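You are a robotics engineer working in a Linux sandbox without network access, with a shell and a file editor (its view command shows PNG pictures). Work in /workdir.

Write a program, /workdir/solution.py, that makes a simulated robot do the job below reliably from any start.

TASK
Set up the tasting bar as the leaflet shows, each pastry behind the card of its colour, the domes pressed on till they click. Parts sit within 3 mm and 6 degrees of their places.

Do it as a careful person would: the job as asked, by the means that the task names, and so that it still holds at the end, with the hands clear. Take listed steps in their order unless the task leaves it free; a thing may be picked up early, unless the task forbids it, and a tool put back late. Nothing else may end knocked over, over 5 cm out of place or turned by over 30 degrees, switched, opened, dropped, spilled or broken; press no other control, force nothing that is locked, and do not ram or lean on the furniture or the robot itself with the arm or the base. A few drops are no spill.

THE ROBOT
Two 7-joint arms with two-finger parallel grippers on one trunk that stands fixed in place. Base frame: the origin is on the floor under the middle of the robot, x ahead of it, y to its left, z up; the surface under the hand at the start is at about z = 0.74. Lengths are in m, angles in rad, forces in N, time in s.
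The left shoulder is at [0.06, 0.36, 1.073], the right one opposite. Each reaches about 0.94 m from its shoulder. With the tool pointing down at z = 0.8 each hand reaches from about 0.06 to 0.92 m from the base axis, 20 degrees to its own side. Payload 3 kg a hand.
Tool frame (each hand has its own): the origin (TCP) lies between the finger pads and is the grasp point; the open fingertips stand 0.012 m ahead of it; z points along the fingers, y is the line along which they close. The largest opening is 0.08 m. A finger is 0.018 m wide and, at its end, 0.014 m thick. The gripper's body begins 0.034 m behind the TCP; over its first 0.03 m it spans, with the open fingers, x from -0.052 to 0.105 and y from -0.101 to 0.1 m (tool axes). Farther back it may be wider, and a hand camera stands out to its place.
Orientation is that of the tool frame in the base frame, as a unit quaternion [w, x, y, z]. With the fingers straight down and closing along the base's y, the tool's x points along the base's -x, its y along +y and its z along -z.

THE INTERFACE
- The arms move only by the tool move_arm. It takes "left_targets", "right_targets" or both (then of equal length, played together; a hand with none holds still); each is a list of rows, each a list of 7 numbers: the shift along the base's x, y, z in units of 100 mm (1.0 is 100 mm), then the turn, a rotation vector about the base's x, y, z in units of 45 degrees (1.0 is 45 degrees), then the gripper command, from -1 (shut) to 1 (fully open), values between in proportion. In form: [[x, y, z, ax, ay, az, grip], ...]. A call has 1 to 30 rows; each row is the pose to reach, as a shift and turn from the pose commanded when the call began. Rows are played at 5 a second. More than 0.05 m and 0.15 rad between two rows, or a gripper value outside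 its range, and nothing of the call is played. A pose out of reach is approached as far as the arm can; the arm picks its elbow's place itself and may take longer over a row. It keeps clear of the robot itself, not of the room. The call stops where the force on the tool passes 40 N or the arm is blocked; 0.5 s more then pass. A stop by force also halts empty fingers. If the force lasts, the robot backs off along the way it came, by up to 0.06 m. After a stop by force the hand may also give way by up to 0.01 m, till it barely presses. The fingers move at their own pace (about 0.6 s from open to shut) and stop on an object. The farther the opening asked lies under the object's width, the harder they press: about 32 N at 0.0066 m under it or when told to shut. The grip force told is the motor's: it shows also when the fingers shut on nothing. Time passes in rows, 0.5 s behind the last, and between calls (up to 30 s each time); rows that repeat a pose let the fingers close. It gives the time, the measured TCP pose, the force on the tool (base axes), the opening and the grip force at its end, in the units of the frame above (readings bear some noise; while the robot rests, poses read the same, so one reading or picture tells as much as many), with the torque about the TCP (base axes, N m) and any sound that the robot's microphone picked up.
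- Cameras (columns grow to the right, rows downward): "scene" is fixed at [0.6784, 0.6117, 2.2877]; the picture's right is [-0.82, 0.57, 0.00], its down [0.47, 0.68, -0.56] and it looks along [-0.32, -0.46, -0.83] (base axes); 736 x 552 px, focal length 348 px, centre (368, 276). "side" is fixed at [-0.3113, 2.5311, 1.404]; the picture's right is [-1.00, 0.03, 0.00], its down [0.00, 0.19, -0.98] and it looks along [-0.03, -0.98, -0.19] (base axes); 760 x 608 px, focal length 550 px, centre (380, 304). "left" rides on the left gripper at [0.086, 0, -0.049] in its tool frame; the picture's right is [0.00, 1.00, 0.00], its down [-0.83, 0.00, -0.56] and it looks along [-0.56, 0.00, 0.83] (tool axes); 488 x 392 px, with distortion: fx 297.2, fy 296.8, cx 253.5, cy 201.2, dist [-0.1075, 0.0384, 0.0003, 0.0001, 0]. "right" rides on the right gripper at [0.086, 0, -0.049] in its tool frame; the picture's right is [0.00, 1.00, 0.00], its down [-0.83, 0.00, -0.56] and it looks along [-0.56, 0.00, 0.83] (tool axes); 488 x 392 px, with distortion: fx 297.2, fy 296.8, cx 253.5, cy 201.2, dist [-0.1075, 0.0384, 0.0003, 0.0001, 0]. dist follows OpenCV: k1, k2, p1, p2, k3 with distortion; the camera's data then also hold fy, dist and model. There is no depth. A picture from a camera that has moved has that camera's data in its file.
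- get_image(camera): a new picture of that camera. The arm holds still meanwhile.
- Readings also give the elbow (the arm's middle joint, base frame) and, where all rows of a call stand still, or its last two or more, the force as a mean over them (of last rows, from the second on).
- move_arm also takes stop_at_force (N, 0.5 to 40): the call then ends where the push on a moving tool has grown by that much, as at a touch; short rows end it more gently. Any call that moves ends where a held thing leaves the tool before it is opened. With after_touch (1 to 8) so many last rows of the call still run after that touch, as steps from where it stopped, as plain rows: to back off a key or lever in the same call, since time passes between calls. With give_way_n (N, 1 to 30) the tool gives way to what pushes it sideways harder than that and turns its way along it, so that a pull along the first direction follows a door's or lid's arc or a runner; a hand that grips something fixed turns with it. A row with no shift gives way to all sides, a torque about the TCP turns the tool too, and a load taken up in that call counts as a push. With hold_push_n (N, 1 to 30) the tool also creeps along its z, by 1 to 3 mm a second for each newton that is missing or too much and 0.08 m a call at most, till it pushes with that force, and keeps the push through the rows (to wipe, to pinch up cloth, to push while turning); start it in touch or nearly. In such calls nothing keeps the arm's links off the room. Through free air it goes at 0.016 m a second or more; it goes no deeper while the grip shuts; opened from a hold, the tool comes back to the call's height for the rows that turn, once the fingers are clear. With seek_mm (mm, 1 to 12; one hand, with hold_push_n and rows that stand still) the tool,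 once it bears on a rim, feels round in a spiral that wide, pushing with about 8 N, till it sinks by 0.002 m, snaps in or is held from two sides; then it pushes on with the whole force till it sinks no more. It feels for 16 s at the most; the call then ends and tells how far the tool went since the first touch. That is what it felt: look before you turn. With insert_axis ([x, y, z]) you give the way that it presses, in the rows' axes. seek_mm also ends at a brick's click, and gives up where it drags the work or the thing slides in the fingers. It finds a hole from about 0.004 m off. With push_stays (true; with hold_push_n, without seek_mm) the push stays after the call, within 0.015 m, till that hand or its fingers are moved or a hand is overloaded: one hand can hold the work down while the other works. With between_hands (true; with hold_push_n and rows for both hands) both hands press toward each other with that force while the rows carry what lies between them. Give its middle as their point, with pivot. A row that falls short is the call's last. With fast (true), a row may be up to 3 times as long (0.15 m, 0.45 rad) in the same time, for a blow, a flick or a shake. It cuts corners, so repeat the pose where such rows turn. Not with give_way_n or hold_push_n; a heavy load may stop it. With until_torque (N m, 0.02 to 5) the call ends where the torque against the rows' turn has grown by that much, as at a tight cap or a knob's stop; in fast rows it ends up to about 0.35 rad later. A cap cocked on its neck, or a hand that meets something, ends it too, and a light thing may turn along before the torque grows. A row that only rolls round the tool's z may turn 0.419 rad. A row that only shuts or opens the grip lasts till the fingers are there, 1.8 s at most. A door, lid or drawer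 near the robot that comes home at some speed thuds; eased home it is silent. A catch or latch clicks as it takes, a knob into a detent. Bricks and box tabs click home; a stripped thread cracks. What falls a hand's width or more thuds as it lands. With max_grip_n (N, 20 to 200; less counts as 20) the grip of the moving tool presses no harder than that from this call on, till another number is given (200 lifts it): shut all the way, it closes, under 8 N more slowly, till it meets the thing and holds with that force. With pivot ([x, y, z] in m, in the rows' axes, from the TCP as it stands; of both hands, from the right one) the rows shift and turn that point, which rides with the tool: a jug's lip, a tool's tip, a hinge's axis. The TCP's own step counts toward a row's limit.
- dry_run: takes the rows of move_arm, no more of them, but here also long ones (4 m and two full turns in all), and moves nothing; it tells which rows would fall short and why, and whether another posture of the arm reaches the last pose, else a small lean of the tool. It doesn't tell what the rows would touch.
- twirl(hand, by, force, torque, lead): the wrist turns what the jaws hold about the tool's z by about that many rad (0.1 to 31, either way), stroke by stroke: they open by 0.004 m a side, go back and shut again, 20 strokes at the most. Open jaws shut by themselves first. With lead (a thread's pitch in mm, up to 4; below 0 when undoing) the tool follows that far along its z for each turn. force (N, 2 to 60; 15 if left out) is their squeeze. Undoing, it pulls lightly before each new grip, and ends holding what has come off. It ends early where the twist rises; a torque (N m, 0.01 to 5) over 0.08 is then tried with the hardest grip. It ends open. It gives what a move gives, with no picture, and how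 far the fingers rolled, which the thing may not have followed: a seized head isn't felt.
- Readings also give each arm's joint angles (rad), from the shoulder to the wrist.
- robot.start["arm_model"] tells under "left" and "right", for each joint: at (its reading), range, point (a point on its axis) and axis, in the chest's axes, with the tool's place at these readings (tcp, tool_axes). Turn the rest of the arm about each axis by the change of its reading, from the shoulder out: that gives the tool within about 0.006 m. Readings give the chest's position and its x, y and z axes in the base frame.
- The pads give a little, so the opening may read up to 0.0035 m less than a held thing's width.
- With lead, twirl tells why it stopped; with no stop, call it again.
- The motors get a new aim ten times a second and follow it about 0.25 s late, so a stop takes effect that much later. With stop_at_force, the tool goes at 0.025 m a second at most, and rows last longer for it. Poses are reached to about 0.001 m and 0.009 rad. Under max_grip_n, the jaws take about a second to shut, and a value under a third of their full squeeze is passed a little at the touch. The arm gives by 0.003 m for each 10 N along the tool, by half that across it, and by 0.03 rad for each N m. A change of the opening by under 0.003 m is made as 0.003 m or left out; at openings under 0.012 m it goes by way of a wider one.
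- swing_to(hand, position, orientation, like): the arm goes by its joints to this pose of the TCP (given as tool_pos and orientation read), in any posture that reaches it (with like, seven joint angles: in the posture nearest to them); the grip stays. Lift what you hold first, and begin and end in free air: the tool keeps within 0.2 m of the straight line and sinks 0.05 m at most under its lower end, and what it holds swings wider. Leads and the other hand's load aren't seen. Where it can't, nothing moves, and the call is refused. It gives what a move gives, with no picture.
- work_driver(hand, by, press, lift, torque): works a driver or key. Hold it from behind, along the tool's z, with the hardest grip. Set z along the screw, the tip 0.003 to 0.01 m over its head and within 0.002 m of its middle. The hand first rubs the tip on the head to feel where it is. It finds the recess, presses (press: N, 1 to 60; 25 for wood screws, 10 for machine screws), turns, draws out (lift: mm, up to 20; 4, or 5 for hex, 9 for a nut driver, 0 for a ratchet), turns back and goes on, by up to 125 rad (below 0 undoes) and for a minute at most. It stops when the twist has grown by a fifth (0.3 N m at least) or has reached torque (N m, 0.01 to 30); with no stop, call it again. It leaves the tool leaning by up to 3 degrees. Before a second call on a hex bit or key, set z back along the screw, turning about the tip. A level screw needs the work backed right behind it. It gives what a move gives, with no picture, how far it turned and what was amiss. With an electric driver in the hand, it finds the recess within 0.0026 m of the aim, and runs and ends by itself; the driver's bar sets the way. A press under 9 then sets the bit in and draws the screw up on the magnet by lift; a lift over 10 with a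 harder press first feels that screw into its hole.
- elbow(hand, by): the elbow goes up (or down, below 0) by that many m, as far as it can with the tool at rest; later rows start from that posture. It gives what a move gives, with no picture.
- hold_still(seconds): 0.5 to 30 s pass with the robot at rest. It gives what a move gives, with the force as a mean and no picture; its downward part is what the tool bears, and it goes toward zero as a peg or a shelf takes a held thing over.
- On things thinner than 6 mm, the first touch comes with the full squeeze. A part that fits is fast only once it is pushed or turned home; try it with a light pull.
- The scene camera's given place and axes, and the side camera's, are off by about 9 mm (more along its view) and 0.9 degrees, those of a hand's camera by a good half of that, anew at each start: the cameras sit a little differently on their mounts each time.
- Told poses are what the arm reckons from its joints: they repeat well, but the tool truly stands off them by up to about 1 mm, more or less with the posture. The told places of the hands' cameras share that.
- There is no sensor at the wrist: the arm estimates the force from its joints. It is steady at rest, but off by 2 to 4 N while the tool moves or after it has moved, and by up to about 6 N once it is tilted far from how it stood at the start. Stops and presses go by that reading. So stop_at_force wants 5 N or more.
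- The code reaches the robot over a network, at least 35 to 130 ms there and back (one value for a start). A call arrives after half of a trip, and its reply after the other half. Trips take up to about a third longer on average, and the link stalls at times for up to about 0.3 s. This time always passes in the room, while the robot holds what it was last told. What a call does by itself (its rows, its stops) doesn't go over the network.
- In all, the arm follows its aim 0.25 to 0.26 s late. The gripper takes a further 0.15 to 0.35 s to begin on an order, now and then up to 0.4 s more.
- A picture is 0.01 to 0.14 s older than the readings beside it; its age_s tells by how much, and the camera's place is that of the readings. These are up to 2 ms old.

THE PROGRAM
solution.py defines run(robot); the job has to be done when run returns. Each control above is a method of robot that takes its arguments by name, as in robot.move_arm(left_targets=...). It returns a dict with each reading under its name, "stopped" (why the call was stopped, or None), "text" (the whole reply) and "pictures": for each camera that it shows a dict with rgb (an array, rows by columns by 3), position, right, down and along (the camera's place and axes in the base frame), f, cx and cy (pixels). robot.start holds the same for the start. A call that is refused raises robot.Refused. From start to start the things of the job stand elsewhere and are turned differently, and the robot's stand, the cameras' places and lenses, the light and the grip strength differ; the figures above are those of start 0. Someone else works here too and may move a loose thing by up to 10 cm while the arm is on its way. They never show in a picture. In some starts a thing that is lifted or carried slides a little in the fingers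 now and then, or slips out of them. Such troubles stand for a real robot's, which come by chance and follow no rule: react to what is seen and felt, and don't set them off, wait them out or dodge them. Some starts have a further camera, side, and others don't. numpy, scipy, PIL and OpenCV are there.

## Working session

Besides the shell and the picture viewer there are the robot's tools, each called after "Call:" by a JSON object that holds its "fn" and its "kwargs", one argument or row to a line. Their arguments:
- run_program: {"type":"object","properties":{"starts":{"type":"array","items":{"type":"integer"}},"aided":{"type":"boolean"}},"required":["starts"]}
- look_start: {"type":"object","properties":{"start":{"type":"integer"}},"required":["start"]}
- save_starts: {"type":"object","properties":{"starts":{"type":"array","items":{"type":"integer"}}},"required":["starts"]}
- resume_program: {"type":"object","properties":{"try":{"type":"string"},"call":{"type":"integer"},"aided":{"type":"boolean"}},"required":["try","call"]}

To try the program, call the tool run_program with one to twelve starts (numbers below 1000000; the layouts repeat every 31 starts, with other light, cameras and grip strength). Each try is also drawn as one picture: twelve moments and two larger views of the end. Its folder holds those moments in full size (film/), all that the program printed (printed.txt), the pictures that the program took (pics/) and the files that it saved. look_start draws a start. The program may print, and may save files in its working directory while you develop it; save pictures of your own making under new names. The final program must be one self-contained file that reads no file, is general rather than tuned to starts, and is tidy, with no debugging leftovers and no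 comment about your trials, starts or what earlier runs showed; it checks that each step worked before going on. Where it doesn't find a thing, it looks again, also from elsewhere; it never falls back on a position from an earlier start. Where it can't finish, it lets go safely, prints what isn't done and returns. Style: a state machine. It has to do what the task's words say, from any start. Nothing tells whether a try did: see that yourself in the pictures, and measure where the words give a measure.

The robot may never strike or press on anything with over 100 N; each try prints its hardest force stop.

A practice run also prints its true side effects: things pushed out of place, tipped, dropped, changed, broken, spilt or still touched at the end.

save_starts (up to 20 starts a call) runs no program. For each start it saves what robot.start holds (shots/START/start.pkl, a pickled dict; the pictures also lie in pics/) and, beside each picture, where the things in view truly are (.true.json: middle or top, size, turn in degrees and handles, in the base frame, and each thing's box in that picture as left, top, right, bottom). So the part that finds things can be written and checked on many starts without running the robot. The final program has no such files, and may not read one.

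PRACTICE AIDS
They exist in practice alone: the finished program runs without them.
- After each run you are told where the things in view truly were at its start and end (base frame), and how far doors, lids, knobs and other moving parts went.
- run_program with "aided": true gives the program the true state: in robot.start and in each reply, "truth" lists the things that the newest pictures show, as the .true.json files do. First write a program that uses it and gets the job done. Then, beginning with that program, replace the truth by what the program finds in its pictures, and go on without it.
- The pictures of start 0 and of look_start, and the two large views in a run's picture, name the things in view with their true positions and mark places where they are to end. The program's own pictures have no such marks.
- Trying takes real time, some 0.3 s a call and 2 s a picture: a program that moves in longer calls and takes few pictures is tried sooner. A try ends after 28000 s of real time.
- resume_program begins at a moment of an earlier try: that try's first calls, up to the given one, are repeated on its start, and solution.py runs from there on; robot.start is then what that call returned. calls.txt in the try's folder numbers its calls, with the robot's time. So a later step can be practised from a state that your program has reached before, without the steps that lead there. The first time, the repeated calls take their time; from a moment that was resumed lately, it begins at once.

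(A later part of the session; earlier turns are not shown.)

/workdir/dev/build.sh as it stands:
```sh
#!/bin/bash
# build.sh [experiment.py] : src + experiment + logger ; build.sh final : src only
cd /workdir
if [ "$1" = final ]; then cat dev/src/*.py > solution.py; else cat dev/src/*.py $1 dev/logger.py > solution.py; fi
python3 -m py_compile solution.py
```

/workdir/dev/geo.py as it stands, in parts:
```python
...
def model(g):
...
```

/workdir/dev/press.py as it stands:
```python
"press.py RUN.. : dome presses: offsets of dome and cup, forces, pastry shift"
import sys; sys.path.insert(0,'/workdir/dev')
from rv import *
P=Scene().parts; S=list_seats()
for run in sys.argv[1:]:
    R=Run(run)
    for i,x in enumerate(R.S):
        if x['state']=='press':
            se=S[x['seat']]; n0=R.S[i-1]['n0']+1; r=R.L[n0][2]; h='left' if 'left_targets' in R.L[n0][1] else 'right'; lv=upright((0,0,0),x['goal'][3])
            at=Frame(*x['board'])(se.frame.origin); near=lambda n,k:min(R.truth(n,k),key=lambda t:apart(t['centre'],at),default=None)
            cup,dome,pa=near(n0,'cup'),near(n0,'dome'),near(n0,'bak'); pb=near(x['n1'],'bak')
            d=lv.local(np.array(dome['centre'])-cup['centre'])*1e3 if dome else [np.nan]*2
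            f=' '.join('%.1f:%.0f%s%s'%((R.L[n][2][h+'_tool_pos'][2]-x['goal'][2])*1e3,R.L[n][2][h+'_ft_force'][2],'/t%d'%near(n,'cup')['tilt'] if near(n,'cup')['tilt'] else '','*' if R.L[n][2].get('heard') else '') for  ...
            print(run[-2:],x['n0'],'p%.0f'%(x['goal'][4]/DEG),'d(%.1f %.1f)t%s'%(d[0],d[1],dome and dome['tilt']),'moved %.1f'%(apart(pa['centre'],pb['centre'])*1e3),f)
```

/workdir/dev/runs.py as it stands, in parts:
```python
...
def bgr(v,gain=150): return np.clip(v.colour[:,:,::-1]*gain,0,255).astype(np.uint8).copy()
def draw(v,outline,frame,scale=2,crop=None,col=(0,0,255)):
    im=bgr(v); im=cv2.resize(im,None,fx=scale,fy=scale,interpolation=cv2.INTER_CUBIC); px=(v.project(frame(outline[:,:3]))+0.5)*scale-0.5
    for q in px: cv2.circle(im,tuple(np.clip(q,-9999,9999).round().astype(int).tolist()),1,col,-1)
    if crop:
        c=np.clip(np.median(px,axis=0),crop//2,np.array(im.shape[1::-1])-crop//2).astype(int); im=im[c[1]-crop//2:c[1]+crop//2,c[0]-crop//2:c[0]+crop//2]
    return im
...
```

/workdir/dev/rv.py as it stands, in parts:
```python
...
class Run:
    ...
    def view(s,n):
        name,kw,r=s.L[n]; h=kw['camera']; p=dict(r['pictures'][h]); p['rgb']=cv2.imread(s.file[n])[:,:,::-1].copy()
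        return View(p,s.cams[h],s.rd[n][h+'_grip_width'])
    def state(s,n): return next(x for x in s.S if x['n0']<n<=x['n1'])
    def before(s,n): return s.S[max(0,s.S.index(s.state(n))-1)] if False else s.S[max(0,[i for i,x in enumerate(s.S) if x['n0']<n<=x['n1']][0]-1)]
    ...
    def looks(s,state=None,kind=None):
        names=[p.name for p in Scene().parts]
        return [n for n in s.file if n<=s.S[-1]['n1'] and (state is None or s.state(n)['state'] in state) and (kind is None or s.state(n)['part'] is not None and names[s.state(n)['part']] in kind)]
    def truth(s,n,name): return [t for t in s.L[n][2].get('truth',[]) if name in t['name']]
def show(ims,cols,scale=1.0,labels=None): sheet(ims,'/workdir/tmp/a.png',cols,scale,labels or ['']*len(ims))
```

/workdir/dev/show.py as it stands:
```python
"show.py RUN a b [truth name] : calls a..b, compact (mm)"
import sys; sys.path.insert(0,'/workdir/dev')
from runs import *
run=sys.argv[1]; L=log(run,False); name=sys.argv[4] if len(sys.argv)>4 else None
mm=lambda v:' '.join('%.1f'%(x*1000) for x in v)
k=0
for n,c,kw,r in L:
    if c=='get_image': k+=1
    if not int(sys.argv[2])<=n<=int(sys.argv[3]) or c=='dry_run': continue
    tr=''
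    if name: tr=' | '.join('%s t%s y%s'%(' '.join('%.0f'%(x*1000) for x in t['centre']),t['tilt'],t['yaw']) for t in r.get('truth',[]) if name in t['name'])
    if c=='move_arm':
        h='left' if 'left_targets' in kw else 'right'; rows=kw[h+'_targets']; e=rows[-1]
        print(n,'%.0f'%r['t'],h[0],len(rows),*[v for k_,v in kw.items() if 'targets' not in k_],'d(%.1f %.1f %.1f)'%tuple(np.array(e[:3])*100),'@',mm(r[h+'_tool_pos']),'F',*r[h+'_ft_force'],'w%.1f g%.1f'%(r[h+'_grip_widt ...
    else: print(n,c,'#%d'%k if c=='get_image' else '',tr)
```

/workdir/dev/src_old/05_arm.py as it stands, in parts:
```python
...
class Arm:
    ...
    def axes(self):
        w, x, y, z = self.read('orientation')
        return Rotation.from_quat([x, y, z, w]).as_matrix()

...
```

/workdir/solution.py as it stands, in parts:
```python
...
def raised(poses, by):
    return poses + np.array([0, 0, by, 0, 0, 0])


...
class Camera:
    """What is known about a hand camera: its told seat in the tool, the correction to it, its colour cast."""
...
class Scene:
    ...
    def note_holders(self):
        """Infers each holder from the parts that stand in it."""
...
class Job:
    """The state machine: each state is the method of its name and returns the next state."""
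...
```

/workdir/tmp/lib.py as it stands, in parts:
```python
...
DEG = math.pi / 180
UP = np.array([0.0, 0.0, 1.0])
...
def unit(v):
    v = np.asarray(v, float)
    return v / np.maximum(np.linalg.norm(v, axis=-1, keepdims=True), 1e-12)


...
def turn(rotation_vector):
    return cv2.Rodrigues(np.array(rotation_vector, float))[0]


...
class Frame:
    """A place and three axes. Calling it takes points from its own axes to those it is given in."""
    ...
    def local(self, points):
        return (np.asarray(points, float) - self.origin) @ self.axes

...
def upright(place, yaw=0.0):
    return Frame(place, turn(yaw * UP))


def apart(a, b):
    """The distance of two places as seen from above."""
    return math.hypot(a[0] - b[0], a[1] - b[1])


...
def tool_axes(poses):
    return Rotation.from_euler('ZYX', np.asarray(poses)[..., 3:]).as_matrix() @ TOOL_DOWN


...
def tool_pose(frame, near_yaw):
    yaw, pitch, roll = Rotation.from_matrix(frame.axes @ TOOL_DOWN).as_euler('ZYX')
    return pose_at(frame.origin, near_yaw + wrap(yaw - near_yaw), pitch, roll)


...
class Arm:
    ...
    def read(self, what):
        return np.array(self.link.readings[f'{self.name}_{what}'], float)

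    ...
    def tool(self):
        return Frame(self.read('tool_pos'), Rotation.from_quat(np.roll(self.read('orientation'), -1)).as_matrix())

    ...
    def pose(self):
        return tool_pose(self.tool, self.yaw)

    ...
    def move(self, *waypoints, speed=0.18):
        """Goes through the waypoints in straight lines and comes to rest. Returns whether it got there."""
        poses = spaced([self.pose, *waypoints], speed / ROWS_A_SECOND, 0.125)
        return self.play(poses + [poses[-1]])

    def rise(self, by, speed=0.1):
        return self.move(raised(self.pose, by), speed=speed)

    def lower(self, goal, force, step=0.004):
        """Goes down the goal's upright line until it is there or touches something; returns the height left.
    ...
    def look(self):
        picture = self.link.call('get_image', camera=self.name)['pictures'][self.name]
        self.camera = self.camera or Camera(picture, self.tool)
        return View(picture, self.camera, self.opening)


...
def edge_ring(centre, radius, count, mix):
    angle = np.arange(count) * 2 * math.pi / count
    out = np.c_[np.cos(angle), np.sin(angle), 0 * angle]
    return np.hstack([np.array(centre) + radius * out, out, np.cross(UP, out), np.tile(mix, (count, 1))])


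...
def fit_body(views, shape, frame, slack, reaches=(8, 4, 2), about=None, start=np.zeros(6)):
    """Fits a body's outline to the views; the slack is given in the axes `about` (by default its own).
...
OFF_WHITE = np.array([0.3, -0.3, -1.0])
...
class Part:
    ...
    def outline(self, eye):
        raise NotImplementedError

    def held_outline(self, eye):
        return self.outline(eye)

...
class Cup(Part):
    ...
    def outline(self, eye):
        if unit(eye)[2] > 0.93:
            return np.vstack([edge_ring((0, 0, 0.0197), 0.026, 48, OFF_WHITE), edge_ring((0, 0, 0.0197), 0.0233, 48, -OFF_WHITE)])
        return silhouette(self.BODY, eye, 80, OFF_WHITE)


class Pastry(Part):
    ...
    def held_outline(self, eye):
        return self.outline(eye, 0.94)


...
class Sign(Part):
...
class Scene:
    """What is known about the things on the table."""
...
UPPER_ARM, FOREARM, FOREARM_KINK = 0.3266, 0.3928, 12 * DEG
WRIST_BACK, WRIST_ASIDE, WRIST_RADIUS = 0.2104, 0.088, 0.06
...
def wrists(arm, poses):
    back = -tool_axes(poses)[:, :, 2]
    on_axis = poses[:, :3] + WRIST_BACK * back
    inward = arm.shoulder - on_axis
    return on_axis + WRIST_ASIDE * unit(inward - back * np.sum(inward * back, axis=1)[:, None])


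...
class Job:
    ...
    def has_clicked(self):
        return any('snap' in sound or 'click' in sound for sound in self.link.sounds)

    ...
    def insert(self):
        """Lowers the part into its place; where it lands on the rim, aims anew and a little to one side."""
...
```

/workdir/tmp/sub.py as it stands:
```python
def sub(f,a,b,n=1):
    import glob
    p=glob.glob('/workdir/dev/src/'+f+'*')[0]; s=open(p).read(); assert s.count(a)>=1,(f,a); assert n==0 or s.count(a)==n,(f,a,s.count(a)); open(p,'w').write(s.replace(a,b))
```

View /workdir/tmp/a.png

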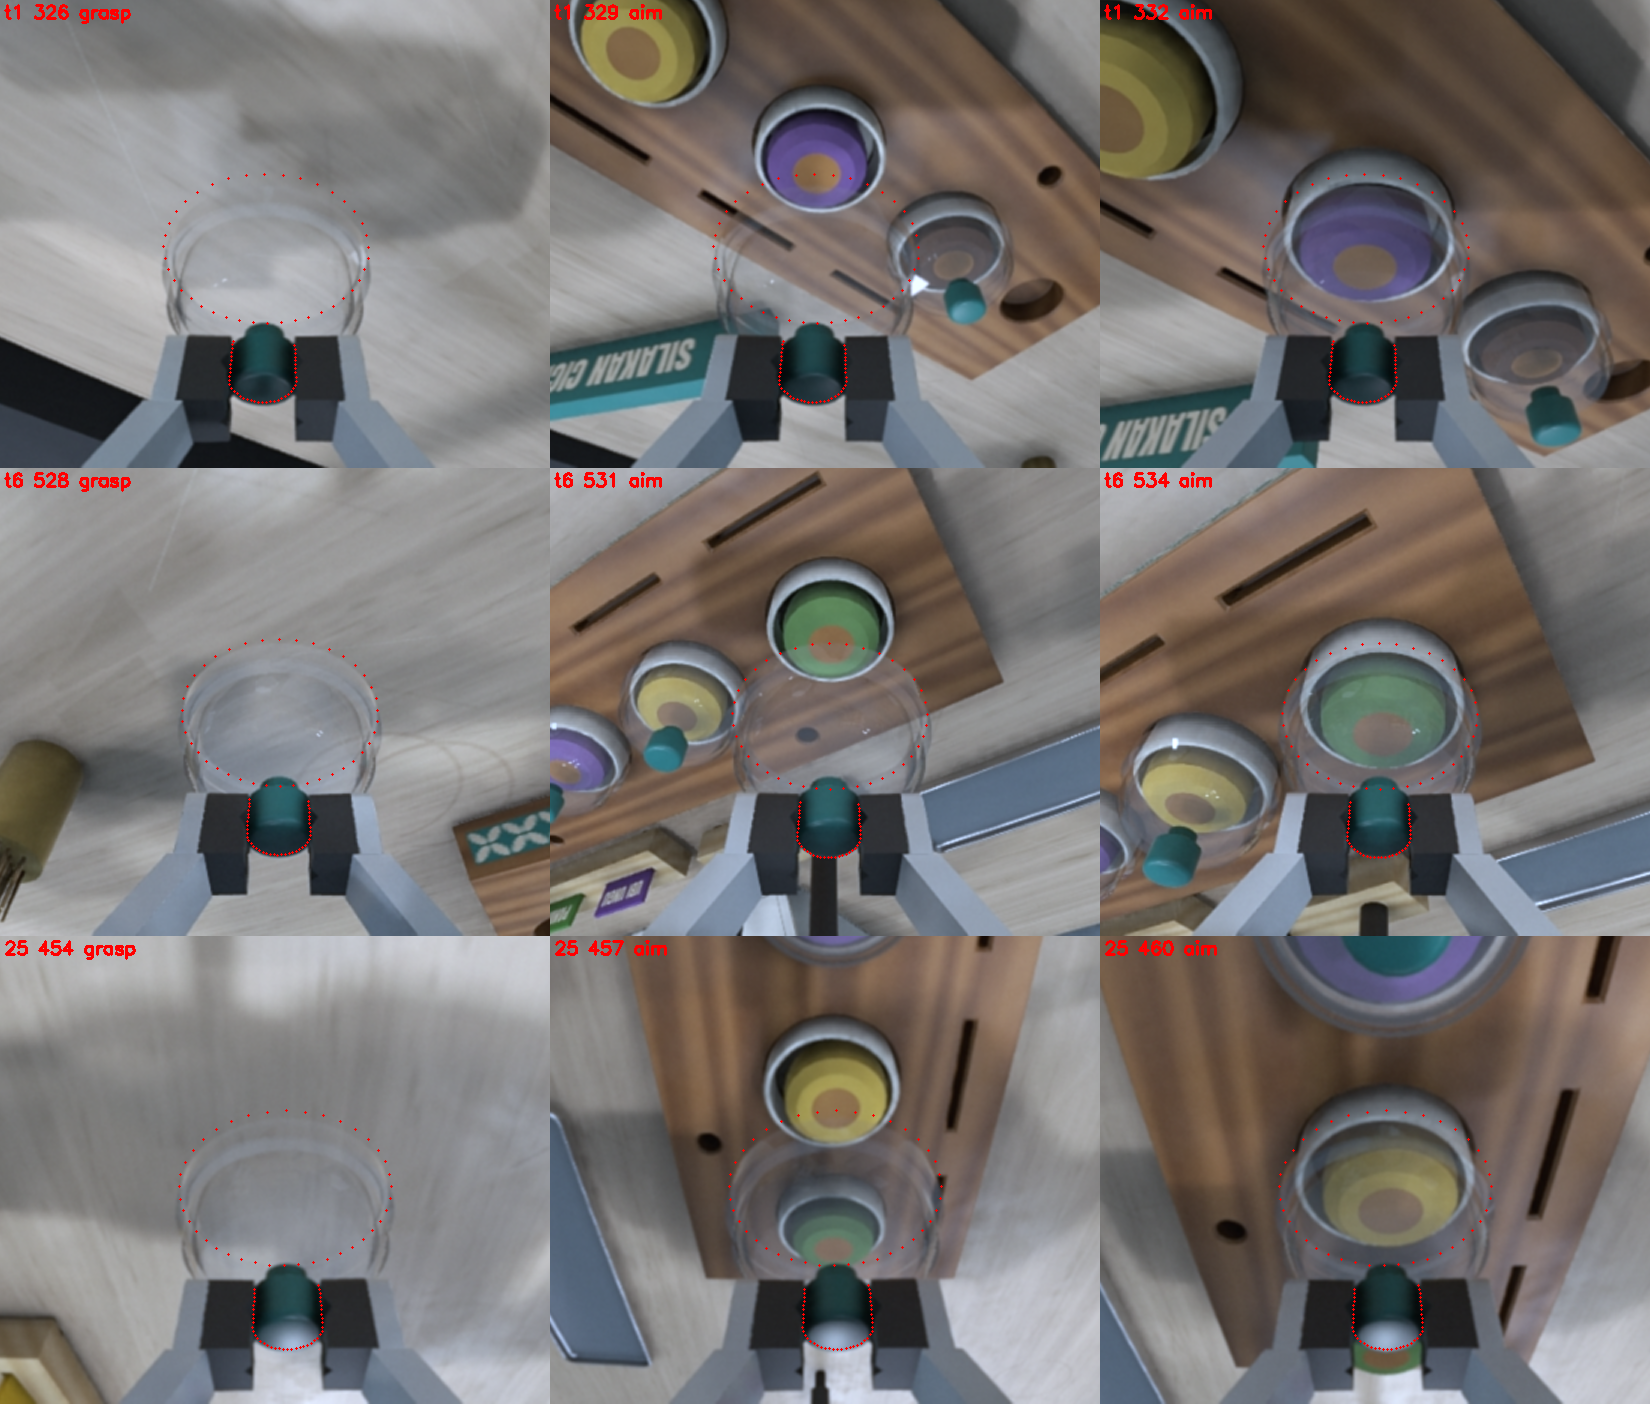

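```bash
cd /workdir && cat > dev/held.py <<'EOF'
"held.py RUN a b [cols] : looks in calls a..b, cropped round the hand, with the held outline after that state"
import sys; sys.path.insert(0,'/workdir/dev')
from rv import *
R=Run(sys.argv[1]); P=Scene().parts; ims=[]; lab=[]
for n in R.file:
    if int(sys.argv[2])<=n<=int(sys.argv[3]):
        v=R.view(n); x=R.state(n); p=P[x['part']]
        f=v.tool@Frame(*x['held']) if x['held'] and v.opening<p.width+.004 else (x['parts'][x['part']][0] and Frame(*x['parts'][x['part']][0]))
        im=draw(v,p.held_outline(f.local(v.place))[::2],f,1.5) if f else cv2.resize(bgr(v),None,fx=1.5,fy=1.5)
        ims.append(im[120:560,140:620]); lab.append('%d %s'%(n,x['state']))
show(ims,int(sys.argv[4]) if len(sys.argv)>4 else 3,1.0,lab)
EOF
python3 dev/held.py 023_start5 378 407 3;  python3 dev/show.py 023_start5 394 402 "brown flav" | cut -c1-160
```

```text
394 get_image #94 560 -32 836 t1 y-93.0
395 536 r 2 d(0.9 -0.6 -3.0) @ 563.9 -33.2 844.0 F 0.4 -1.0 -1.7 w49.9 g16.4   562 -33 833 t1 y-92.0
396 538 r 10 6.0 d(-0.9 -0.0 -39.9) @ 562.8 -32.5 803.9 F -1.0 -1.0 -2.6 w49.9 g16.4   561 -33 793 t1 y-92.0
397 get_image #95 561 -33 793 t1 y-92.0
398 540 r 2 d(0.8 -0.5 -0.8) @ 563.7 -33.6 802.7 F -0.3 -0.6 -3.0 w49.9 g15.9   562 -34 792 t2 y-92.0
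399 542 r 8 6.0 d(-0.1 0.6 -15.6) @ 564.3 -32.9 796.7 F 2.0 -1.6 -1.0 w49.9 g16.0 row 6 (right): force on tool changed by as  562 -33 786 t2 y-93.0
400 543 r 5 6.0 d(-0.7 -0.1 -9.6) @ 564.1 -32.9 797.1 F 3.3 -0.9 0.2 w49.9 g16.5 row 3 (right): force on tool changed by as  562 -33 786 t2 y-92.0
401 544 r 2 d(0.0 0.0 5.0) @ 562.1 -33.1 802.4 F -1.4 -0.7 -1.9 w49.9 g16.8   560 -33 791 t2 y-92.0
402 get_image #96 560 -33 791 t2 y-92.0
```

View /workdir/tmp/a.png

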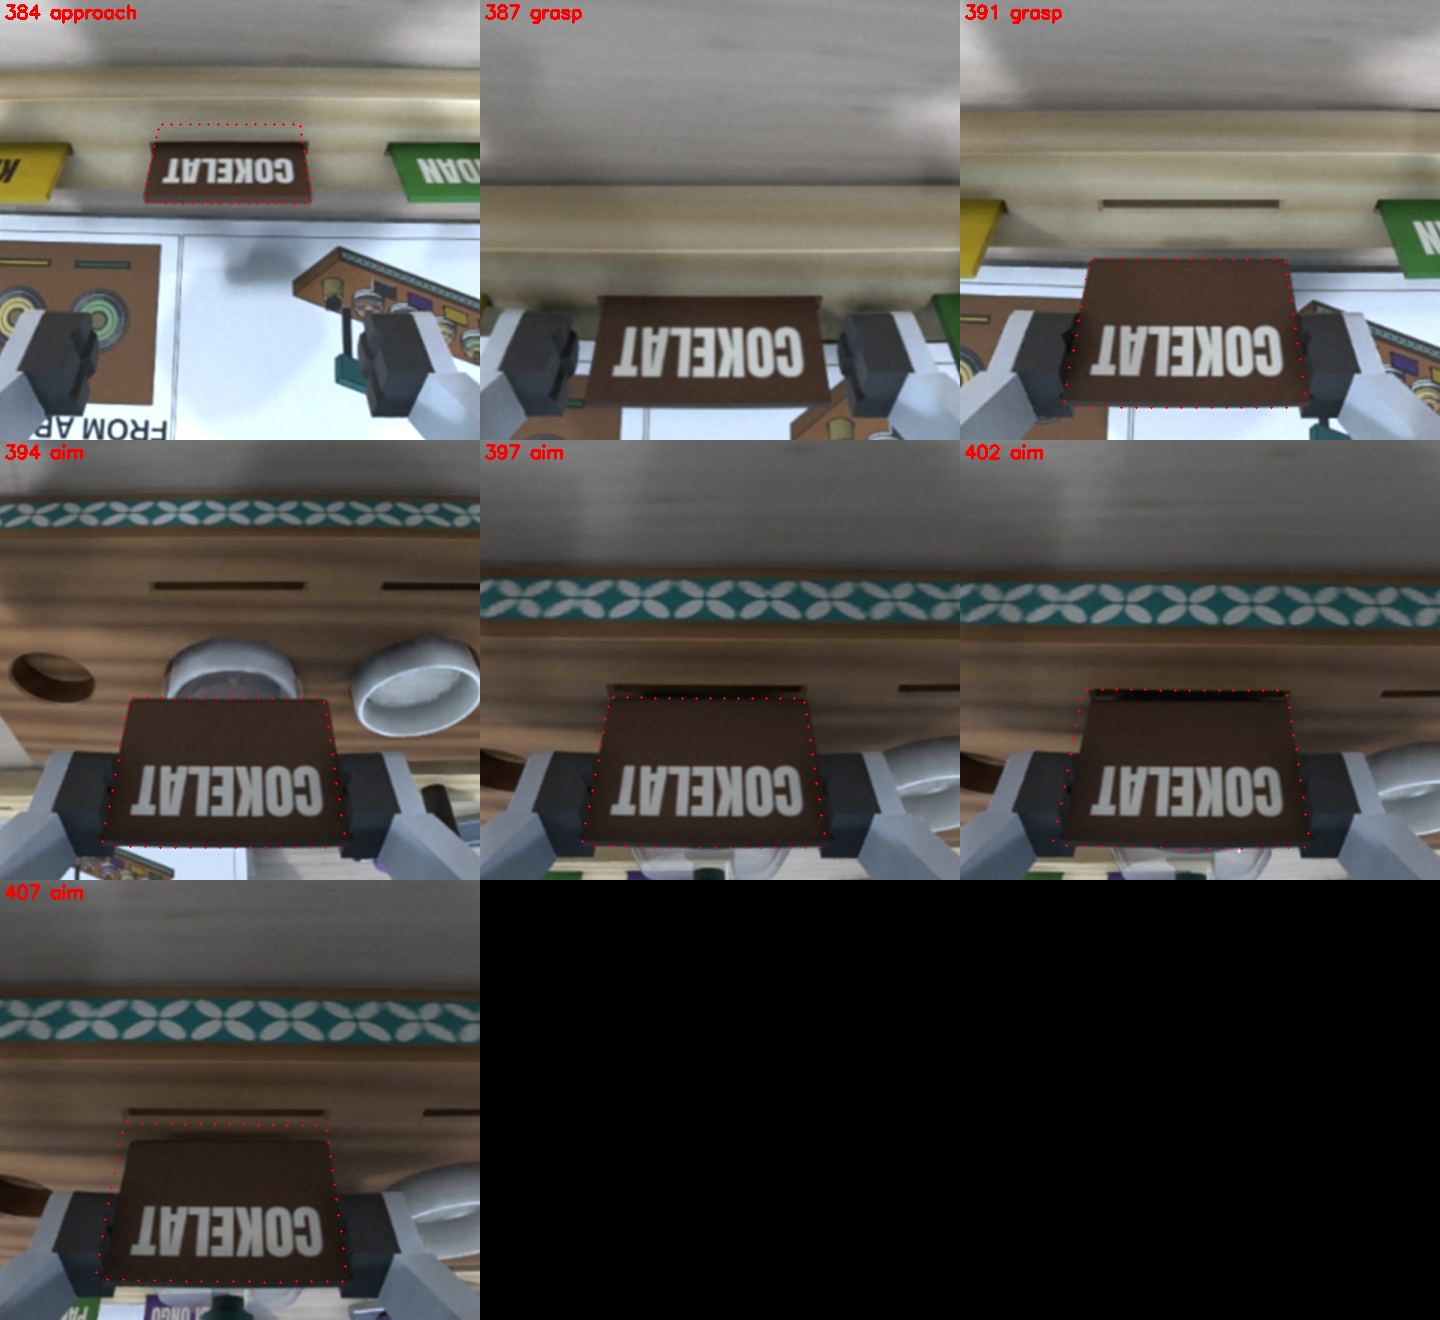

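```bash
cd /workdir && python3 dev/press.py 023_start19 023_start25 | cut -c1-200 | grep -v ' p-\?[01] '; awk '$1>=520 && $1<=600' runs/023_start19/trace.txt | cut -c1-130 | head -20; grep -h ' sign ' runs/023_start{4,23}/trace.txt | cut -c1-170 | head -24
```

```text
19 494 p-10 d(nan nan)tNone moved 1.0 3.4:-2 2.5:-4 1.0:-3 0.7:0 0.5:4 0.4:6 0.3:8 0.0:12 -1.0:13*
19 528 p34 d(nan nan)tNone moved 1.4 -0.4:1 -1.3:1 -2.9:-1 -4.0:-0 -6.0:1 -7.0:0 -7.5:0 -7.9:4/t1 -8.1:6/t1 -8.4:8/t1 -8.5:10/t1 -9.4:13/t2 -9.6:15/t3 -9.3:10/t1
19 545 p34 d(nan nan)tNone moved 1.0 0.7:-0 -0.8:-0 -2.1:0 -4.1:2 -4.2:3 -4.4:6 -4.6:8 -4.7:8 -4.7:9 -5.0:11 -5.1:12 -5.5:15/t1 -6.1:17 -5.7:10/t1
19 562 p34 d(nan nan)tNone moved 2.2 0.3:-0 -0.6:0 -0.8:3 -0.4:5/t4 -0.5:8/t4 -0.7:9/t4 -1.3:11/t6 -1.5:13/t6 -1.6:15/t6 -1.7:17/t6 -1.5:19/t9*
25 490 p-10 d(nan nan)tNone moved 2.2 3.5:6 3.4:8/t1 3.4:10/t1 2.9:12/t1 2.6:13/t1 2.1:15/t1 -1.4:12/t1*
522 732 aim > INSERT dome r H(-0.7,-11.0 p0.6 y0.0 0.94 15) B(0.6,-0.4 0.97 77) H(-0.3,-0.0 p0.1 y-0.0 1.00 15) B(0.4,-0.9 0.89 67
526 734 insert > PRESS dome r
528 751 press > AIM dome r
542 751 aim > INSERT dome r H(1.6,3.3 p-0.1 y0.0 0.53 8) B(0.4,-0.6 0.88 64)
543 754 insert > PRESS dome r
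545 771 press > AIM dome r
559 771 aim > INSERT dome r H(0.2,4.1 p-0.2 y-0.0 0.53 8) B(0.5,-0.5 0.82 59)
560 773 insert > PRESS dome r
562 786 press > RELEASE dome r
573 791 release > CHECK dome r
575 791 check > CHOOSE dome r B(0.3,-0.4 0.99 82) M(0.3,0.7 1.00 39)
576 791 choose > APPROACH brown_card r cost 7 yaw 180>179 pitch 20 Seat
576 806 approach > CHOOSE brown_card r M(-2.7,-9.9 0.78 45) M(1.6,-1.6 0.58 35) M(-2.7,-0.1 0.75 45) M(-2.7,-1.9 0.75 43) M(-0.7,-
584 806 choose > APPROACH yellow_card r cost 6 yaw 181>179 pitch 20 Seat
584 808 approach > GRASP yellow_card r M(-0.2,-0.1 0.95 56) M(-0.3,-0.0 0.36 21) M(0.0,4.8 0.33 19)
587 818 grasp > CARRY yellow_card r M(0.1,-0.3 0.95 59) H(1.6,0.0 p-1.4 y0.0 0.91 67)
594 824 carry > AIM yellow_card r
596 828 aim > INSERT yellow_card r H(0.2,0.0 p-0.4 y-0.1 0.88 65) B(-0.1,-0.0 0.77 90) H(-0.6,-0.0 p1.0 y0.1 0.78 58) B(0.4,0.2 1.
600 832 insert > RELEASE yellow_card r
635 902 choose > APPROACH sign r cost 3 yaw 88>94 pitch 0 Seat
635 913 approach > GRASP sign r M(1.2,12.0 0.98 215) M(-2.4,-40.9 0.63 111) M(0.3,-0.0 0.70 102)
641 920 grasp > SURVEY sign r !!not between the fingers
645 987 survey > CHOOSE sign r Rto(-1.0,-0.5 0.83 148) Rdo(-0.6,0.2 0.99 152) Rdo(-0.2,0.1 0.99 107) Rdo(-0.1,-0.2 0.97 124) Rdo(-0.1,0.0 1.00 156) Rro(-0.0,-0.2 0.86 398
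697 987 choose > APPROACH sign r cost 5 yaw 88>94 pitch 0 Seat
697 997 approach > GRASP sign r M(1.1,11.6 0.96 213) M(-2.6,-43.1 0.65 116) M(0.3,-0.0 0.70 102)
701 1004 grasp > SURVEY sign r !!not between the fingers
705 1071 survey > CHOOSE sign r Rto(-0.8,-0.4 0.83 148) Rdo(-0.7,0.1 1.00 155) Rdo(-0.3,-0.1 1.00 111) Rdo(-0.2,-0.3 0.99 127) Rdo(-0.1,-0.2 1.00 156) Rro(0.0,-0.1 0.88 4
757 1071 choose > APPROACH sign l cost 6 yaw -92>-86 pitch -10 Seat
757 1086 approach > CHOOSE sign l M(0.5,14.0 0.72 173) M(1.1,17.3 0.83 131) M(1.3,47.3 0.44 92)
763 1086 choose > APPROACH sign l cost 5 yaw -92>-86 pitch -10 Seat
763 1088 approach > CHOOSE sign l M(0.9,11.1 0.70 169) M(-1.0,0.2 0.86 130) M(1.9,50.2 0.42 93)
766 1088 choose > APPROACH sign l cost 5 yaw -92>-86 pitch -10 Seat
766 1090 approach > GRASP sign l M(0.7,3.0 0.70 167) M(-1.3,-9.2 0.84 101) M(1.8,43.9 0.43 92)
769 1097 grasp > SURVEY sign l !!not between the fingers
773 1167 survey > CHOOSE sign l Rto(-1.1,-0.3 0.84 113) Rdo(-1.0,0.1 0.98 157) Rdo(-0.5,0.2 0.99 160) Rdo(-0.6,0.1 0.98 119) Rdo(-0.2,-0.1 1.00 159) Rro(-0.3,-0.1 0.87 41
825 1167 choose > APPROACH sign r cost 9 yaw 88>94 pitch 0 Seat
825 1180 approach > CHOOSE sign r M(0.4,-0.0 0.80 184) M(-0.8,-41.0 0.65 115) M(0.1,0.0 0.69 101)
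829 1180 choose > APPROACH sign r cost 8 yaw 88>94 pitch 0 Seat
829 1182 approach > CHOOSE sign r M(-0.2,9.3 1.00 217) M(-1.6,-41.5 0.61 106) M(-0.8,0.0 0.70 105)
832 1182 choose > SURVEY sign r
832 1239 survey > CHOOSE sign r Rto(-0.8,-0.6 0.84 152) Rdo(-0.6,0.1 1.00 154) Rdo(-0.1,-0.0 0.99 155) Rdo(-0.0,0.1 0.95 152) Rdo(-0.2,-0.2 1.00 156) Rro(-0.1,0.0 0.87 41
875 1239 choose > CHOOSE sign r
875 1239 choose > FINISH sign r
```

```bash
cd /workdir && cat > tmp/sg.py <<'EOF'
import sys; sys.path.insert(0,'/workdir/dev')
from rv import *
ims=[];lab=[]
for run in sys.argv[1:]:
    R=Run(run); k=0
    for n in R.looks(('approach','grasp'),('sign',))[:3]:
        v=R.view(n); t=R.truth(n,'tasting sign')[0]; p=Sign(); f=upright((*t['centre'][:2],.74),t['yaw']*DEG); b=R.before(n)['parts'][0][0]
        print(run,n,t['centre'],t['size'],t['yaw'],'believed',b and (np.round(b[0],4),round(Frame(*b).yaw/DEG,1)))
        ims.append(draw(v,p.outline(f.local(v.place))[::2],f,1)); lab.append(str(n))
show(ims,3,1.0,lab)
EOF
python3 tmp/sg.py 023_start4 023_start23
```

```text
023_start4 641 [0.489, -0.071, 0.762] [0.24, 0.018, 0.045] -92.0 believed (array([ 0.4893, -0.071 ,  0.74  ]), -92.1)
023_start4 644 [0.489, -0.071, 0.762] [0.24, 0.018, 0.045] -92.0 believed (array([ 0.4894, -0.07  ,  0.74  ]), -92.1)
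023_start4 701 [0.489, -0.071, 0.762] [0.24, 0.018, 0.045] -92.0 believed (array([ 0.4893, -0.0705,  0.74  ]), -92.1)
023_start23 584 [0.459, 0.017, 0.762] [0.24, 0.018, 0.045] 88.0 believed (array([0.4588, 0.0169, 0.74  ]), -91.5)
023_start23 642 [0.459, 0.017, 0.762] [0.24, 0.018, 0.045] 88.0 believed (array([0.4591, 0.0168, 0.74  ]), -91.5)
023_start23 645 [0.459, 0.017, 0.762] [0.24, 0.018, 0.045] 88.0 believed (array([0.4586, 0.0203, 0.74  ]), -91.6)
```

View /workdir/tmp/a.png

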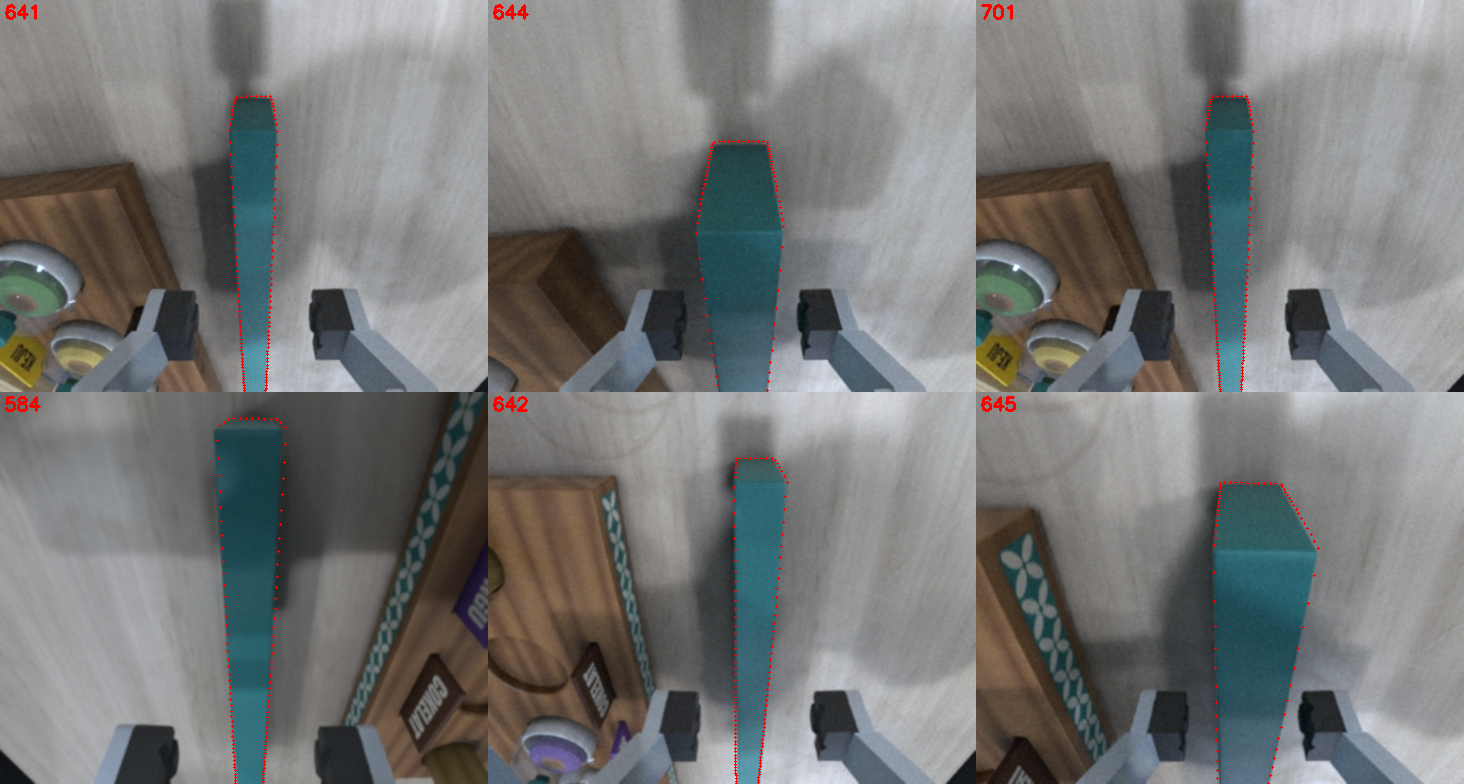

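```bash
cd /workdir
cat > tmp/wr.py <<'EOF'
import sys; sys.path.insert(0,'/workdir/dev')
from rv import *
class A: pass
def fk(model,q):
    "points and axes of the joints"
    T=Frame((0,0,0)); P=[];X=[]
    for at,p,a,v in zip(model['at'],model['point'],model['axis'],q):
        p=np.array(p);a=np.array(a); P.append(T(p)); X.append(T.axes@a); Rm=turn(a*(v-at)); T=T@Frame(p-Rm@p,Rm)
    return np.array(P)+[0,0,1.0731],np.array(X)
def wrists2(arm,poses):
    back=-tool_axes(poses)[:,:,2]; on_axis=poses[:,:3]+WRIST_BACK*back; wrist=on_axis
    for _ in range(3):
        line=arm.shoulder-wrist; length=np.linalg.norm(line,axis=1); line=unit(line)
        a=np.arccos(np.clip((FOREARM**2+length**2-UPPER_ARM**2)/(2*FOREARM*length),-1,1))+FOREARM_KINK
        inward=line*np.cos(a)[:,None]+unit(UP-line*line[:,2:])*np.sin(a)[:,None]
        wrist=on_axis+WRIST_ASIDE*unit(inward-back*np.sum(inward*back,axis=1)[:,None])
    return wrist
rows=[]
for run in sys.argv[1:]:
    R=Run(run); st=R.L[0][2]
    for n,(name,kw,r) in R.L.items():
        if name!='move_arm': continue
        h='left' if 'left_targets' in kw else 'right'; m=st['arm_model'][h]; a=A(); a.shoulder=np.array(st['chest position'])+m['point'][0]
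        tl=Frame(r[h+'_tool_pos'],Rotation.from_quat(np.roll(r[h+'_orientation'],-1)).as_matrix()); pose=tool_pose(tl,0)[None]
        if pose[0,2]>.9: continue
        q=r[h+'_joint angles']; P,X=fk(m,q); w=P[5]+X[5]*((P[4]-P[5])@X[5])
        rows.append((np.linalg.norm(wrists(a,pose)[0]-w),np.linalg.norm(wrists2(a,pose)[0]-w),wrists(a,pose)[0,2]-w[2],wrists2(a,pose)[0,2]-w[2],q[2],q[5],pose[0,4]/DEG))
        if run.endswith('28') and n==240: print(np.round(P[3:],3),np.round(X[4:],2),w,wrists(a,pose),wrists2(a,pose),r[h+'_elbow'])
rows=np.array(rows); np.set_printoptions(suppress=True,precision=3)
for lo,hi in((-30,-15),(-15,15),(15,30),(30,50)):
    s=rows[(rows[:,6]>lo)&(rows[:,6]<=hi)]; print(lo,hi,len(s),'old',np.percentile(s[:,0],[50,90,100]),'new',np.percentile(s[:,1],[50,90,100]),'dz old',np.percentile(s[:,2],[0,100]),'new',np.percentile(s[:,3],[0,100]),'twist',np.abs(s[:,4]).max())
EOF
python3 tmp/wr.py 023_start{1,5,19,23,25,28}
```

```text
[[0.382 0.318 1.04 ]
 [0.734 0.202 0.908]
 [0.734 0.202 0.908]
 [0.85  0.137 0.873]] [[-0.78  0.39  0.48]
 [ 0.52  0.84  0.16]
 [-0.56  0.2   0.8 ]] [0.73361602 0.20236222 0.90785274] [[0.71908477 0.17416539 0.90954776]] [[0.71795455 0.16952635 0.90990863]] [0.382, 0.3179, 1.0401]
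-30 -15 216 old [0.029 0.038 0.049] new [0.008 0.034 0.063] dz old [-0.01  0.01] new [0.   0.02] twist 1.506
-15 15 1749 old [0.011 0.023 0.046] new [0.01  0.021 0.044] dz old [-0.007  0.007] new [-0.001  0.008] twist 1.203
15 30 81 old [0.04  0.056 0.06 ] new [0.016 0.03  0.036] dz old [-0.025  0.004] new [-0.004  0.005] twist 0.567
30 50 106 old [0.031 0.052 0.059] new [0.026 0.03  0.041] dz old [-0.029  0.002] new [-0.004  0.003] twist 0.763
```

```bash
cd /workdir && cat > tmp/fall.py <<'EOF'
import sys; sys.path.insert(0,'/workdir/dev')
from rv import *
TN={'cup':'cup','pastry':'bak','card':'flav','rod':'rod','sign':'tasting sign','toothpick pot':'pot','dome':'dome'}
P=Scene().parts
for run in sys.argv[1:]:
    R=Run(run); tr=open(R.d+'/trace.txt').read().split('\n')
    for i,x in enumerate(R.S):
        if '!!slipped' not in tr[i]: continue
        p=P[x['part']]; j=i
        while R.S[j]['state']!='approach': j-=1
        f=R.S[j]['parts'][x['part']][0]; B=Frame(*x['board'])
        n=next((n for n in range(R.S[j]['n1'],x['n1']+1) if 'left the tool' in str(R.L[n][2].get('stopped')) or 'held' in str(R.L[n][2].get('stopped'))),None)
        if n is None: print(run[2]+run[9:],x['n0'],p,'no stop'); continue
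        h='left' if 'left_targets' in R.L[n][1] else 'right'; r=R.L[n][2]; tp=np.array(r[h+'_tool_pos']); m=min(n+3,max(R.L))
        T=[t for t in R.truth(m,TN[p.name]) if (p.flavour or '') in t['name']]; t=T and min(T,key=lambda t:apart(t['centre'],tp))
        print(run[2]+run[9:],n,p,'from',np.round(B.local(f[0])[:2]*1e3),'tool',np.round(B.local(tp)*1e3),r['stopped'][11:18],'of',len(R.L[n][1][h+'_targets']),r.get('heard') or '','->',t and (np.round(B.local(t['centre'])*1e3),t['tilt']))
EOF
python3 tmp/fall.py 023_start{1,4,6,19,28} 022_start{0,1,6} 2>&1 | cut -c1-170
```

```text
31 605 sign from [  17. -233.] tool [   4. -236.  102.] row 4 ( of 24  -> (array([  34., -243.,    9.]), 90)
34 171 green pastry no stop
36 63 cup from [-341.   17.] tool [-190.    3.   93.] row 7 ( of 9  -> (array([-249.,   10.,   10.]), 0)
36 155 cup from [-440.   84.] tool [-290.   41.   80.] row 7 ( of 12  -> (array([-333.,   55.,   10.]), 0)
36 251 cup from [-250.   10.] tool [ 11.   1. 103.] row 1 ( of 11  -> (array([11.,  0., 32.]), 0)
319 62 cup from [-261.   46.] tool [-146.   -1.  105.] row 7 ( of 7  -> (array([-145.,   -0.,   32.]), 0)
319 212 purple pastry no stop
319 327 brown pastry no stop
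319 840 rod from [409. -39.] tool [303.  -8. 212.] row 7 ( of 16 thud, thud -> (array([281.,   0.,   8.]), 90)
328 1112 rod no stop
20 139 green pastry no stop
21 183 cup from [-493.   -8.] tool [-302.   -5.  106.] row 10  of 22  -> (array([-360.,   -2.,   10.]), 0)
21 251 cup from [-360.   -3.] tool [-131.   -1.  106.] row 11  of 18  -> (array([-144.,   -1.,   32.]), 0)
21 780 dome from [ 202. -150.] tool [ 201. -150.   51.] row 14  of 14  -> []
21 3397 yellow card from [345. 176.] tool [345. 176. 100.] row 3 ( of 3  -> (array([345., 174.,  28.]), 1)
21 3863 rod from [-390.  -24.] tool [-389.  -23.  151.] row 6 ( of 6  -> (array([-388.,  -21.,   66.]), 0)
26 502 yellow card from [340. 130.] tool [290. 106. 123.] row 6 ( of 19  -> (array([340., 128.,  28.]), 4)
```

```bash
cd /workdir
python3 - <<'EOF'
import sys; sys.path.insert(0,'/workdir/tmp')
from sub import sub
sub('05','''            last_stop = height
''','''            last_stop, goal = height, raised(self.pose, -height)
''')
sub('05','''        """Goes down the goal's upright line until it is there or touches something; returns the height left.

        The force is estimated and may jump in free air, so a touch counts when it repeats at the same height.''','''        """Goes down to the goal until it is there or touches something; returns the height left.

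        The force is estimated and may jump in free air, so a touch counts when it repeats at the same height.''')
EOF
cat > tmp/mkexp.py <<'EOF'
"mkexp.py RUN call body.py : solution.py = src + state of that run at that call + body"
import sys; sys.path.insert(0,'/workdir/dev')
from rv import *
import base64,subprocess
R=Run(sys.argv[1]); n=int(sys.argv[2]); x=[s for s in R.S if s['n1']<=n][-1]; st=R.L[0][2]
blob=base64.b64encode(pickle.dumps(dict(x=x,arm_model=st['arm_model'],chest=st['chest position'],trodden=[np.array(f[0]) for f,k in R.S[0]['parts'] if f],first=R.S[0]))).decode()
open('/workdir/tmp/exp.py','w').write('''
import pickle as _p,base64 as _b
_S=_p.loads(_b.b64decode(%r))
def restore(robot):
    robot.start.setdefault('arm_model',_S['arm_model']); robot.start.setdefault('chest position',_S['chest'])
    job=Job(robot); x=_S['x']; sc=job.scene; F=lambda f:f and Frame(*f); sc.board=F(x['board']); sc.leaflet=F(x['leaflet'])
    for y in (_S['first'],x):
        for p,(f,k) in zip(sc.parts,y['parts']): p.frame=F(f); p.seat=None if k is None else sc.seats[k]
        sc.note_holders()
    sc.trodden=_S['trodden']; job.surveys=1
    for a in job.arms:
        c=x['cams'][a.name]; a.camera=Camera.__new__(Camera); a.camera.seat=Frame(*c[0]); a.camera.correction=c[1]; a.camera.table_tint=c[2]
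        p=a.pose; a.yaw=math.atan2(p[1]-a.shoulder[1],p[0]-a.shoulder[0])+a.side*a.read('joint angles')[6]*(1 if a.side>0 else 1)*a.side*a.side
        a.asked_opening=0.0 if a.squeeze>8 else a.opening
    return job,x
'''%blob+open(sys.argv[3]).read())
subprocess.run(['/workdir/dev/build.sh','tmp/exp.py'])
EOF
python3 - <<'EOF'
import sys; sys.path.insert(0,'/workdir/dev')
from rv import *
R=Run('023_start4')
for n in (150,379,411,560,641):
    r=R.rd[n]
    for h in ('left','right'):
        tl=Frame(r[h+'_tool_pos'],Rotation.from_quat(np.roll(r[h+'_orientation'],-1)).as_matrix()); p=tool_pose(tl,0); s=1 if h=='left' else -1
        print(n,h,'yaw-az',round((p[3]-math.atan2(p[1]-.36*s,p[0]-.06))/DEG),'j7',round(r[h+'_joint angles'][6]/DEG))
print(R.L[0][2]['arm_model']['left']['range'],R.L[0][2]['arm_model']['right']['range'])
EOF
```

```text
150 left yaw-az 43 j7 48
150 right yaw-az 18 j7 -16
379 left yaw-az -19 j7 -15
379 right yaw-az -28 j7 37
411 left yaw-az -19 j7 -15
411 right yaw-az -39 j7 46
560 left yaw-az -18 j7 -16
560 right yaw-az -31 j7 34
641 left yaw-az -18 j7 -17
641 right yaw-az 61 j7 -53
[[-2.86234, 2.86234], [-1.72788, 1.72788], [-2.86234, 2.86234], [0.10472, 3.03687], [-2.86234, 2.86234], [-0.57596, 3.12414], [-3.64774, 2.07694]] [[-2.86234, 2.86234], [-1.72788, 1.72788], [-2.86234, 2.86234], [0.10472, 3.03687], [-2.86234, 2.86234], [-0.57596, 3.12414], [-3.64774, 2.07694]]
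```

```bash
cd /workdir && cat > tmp/e1.py <<'EOF'
def run(robot):
    job,x=restore(robot); sc=job.scene; arm=job.arms[1]; held=Frame(*x['held']); goal=x['goal']; rng=np.random.default_rng(1)
    cup=[p for p in sc.parts if p.seat is sc.seats[x['seat']-8]][0]; lv=upright((0,0,0),goal[3])
    rim=lambda e:np.vstack([edge_ring((0,0,0.0197),0.026,48,OFF_WHITE),edge_ring((0,0,0.0197),0.0233,48,-OFF_WHITE)])
    for k in range(44):
        g=goal.copy(); g[3]+=rng.uniform(-15,15)*DEG
        arm.move(raised(g,.010))
        f=fit_body([arm.look()],rim,cup.frame,(.002,.002,0,0,0,0),(6,3,2))
        g[:2]=f.frame.origin[:2]+rng.normal(0,.0011,2)
        arm.move(raised(g,.0075))
        p0=(arm.tool@held).origin
        left=arm.lower(g,6,.002)
        p1=(arm.tool@held).origin
        print('yaw %.0f cup %.1f %.1f before %.1f %.1f after %.1f %.1f left %.1f'%((g[3]-goal[3])/DEG,*lv.local(f.frame.origin-cup.frame.origin)[:2]*1e3,*lv.local(p0-f.frame.origin)[:2]*1e3,*lv.local(p1-f.frame.origin)[:2]*1e3,left*1e3),file=open('out.txt','a'))
        if job.has_clicked(): break
        arm.rise(.008)
EOF
python3 tmp/mkexp.py 023_start4 379 tmp/e1.py
```

```text
(no output)
```

Call:
{"fn": "resume_program", "kwargs": {
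  "try": "023_start4",
  "call": 379,
  "aided": true
}}

```text
start 4: the program ran to its end; ended at 811 s after 246 calls; force stops 0; side effects: taste dome1 is still touched; picture: runs/024_start4/film.png
truly, at the start (base frame, m): tasting board middle [0.613, 0.045, 0.755], turned 94.0 degrees; sample cup middle [0.568, 0.444, 0.75], turned -27.0 degrees; green bakpia pastry middle [0.846, 0.261, 0.756], turned 91.0 degrees; green flavour card middle [0.783, -0.147, 0.768], turned -89.0 degrees; sample cup middle [0.564, 0.337, 0.75], turned -149.0 degrees; yellow bakpia pastry middle [0.844, 0.381, 0.756], turned 91.0 degrees; yellow flavour card middle [0.786, -0.307, 0.768], turned -89.0 degrees; sample cup middle [0.455, 0.267, 0.75], turned 38.0 degrees; purple bakpia pastry middle [0.847, 0.201, 0.756], turned 91.0 degrees; purple flavour card middle [0.782, -0.067, 0.768], turned -89.0 degrees; sample cup middle [0.731, 0.408, 0.75], turned -145.0 degrees; brown bakpia pastry middle [0.845, 0.321, 0.756], turned 91.0 degrees; brown flavour card middle [0.784, -0.227, 0.768], turned -89.0 degrees; sign rod middle [0.759, 0.108, 0.813], turned 108.0 degrees; sign rod middle [0.781, 0.041, 0.813], turned 108.0 degrees; tasting sign middle [0.489, -0.071, 0.762], turned -92.0 degrees
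truly, at the end (base frame, m): tasting board middle [0.613, 0.045, 0.755], turned 94.0 degrees; sample cup middle [0.623, -0.1, 0.772], turned -24.0 degrees; green bakpia pastry middle [0.622, -0.097, 0.779], turned 94.0 degrees; green flavour card middle [0.783, -0.147, 0.768], turned -89.0 degrees; sample cup middle [0.607, 0.135, 0.772], turned -145.0 degrees; yellow bakpia pastry middle [0.619, -0.022, 0.779], turned 93.0 degrees; sample cup middle [0.617, -0.022, 0.772], turned 42.0 degrees; purple bakpia pastry middle [0.611, 0.059, 0.779], turned 94.0 degrees; purple flavour card middle [0.782, -0.067, 0.768], turned -89.0 degrees; sample cup middle [0.612, 0.057, 0.772], turned -142.0 degrees; brown bakpia pastry middle [0.606, 0.133, 0.779], turned 95.0 degrees; brown flavour card middle [0.784, -0.227, 0.768], turned -89.0 degrees; sign rod middle [0.759, 0.108, 0.813], turned 108.0 degrees; sign rod middle [0.781, 0.041, 0.813], turned 108.0 degrees; tasting sign middle [0.489, -0.071, 0.762], turned -92.0 degrees; toothpick pot middle [0.426, -0.266, 0.772], turned -87.0 degrees
```

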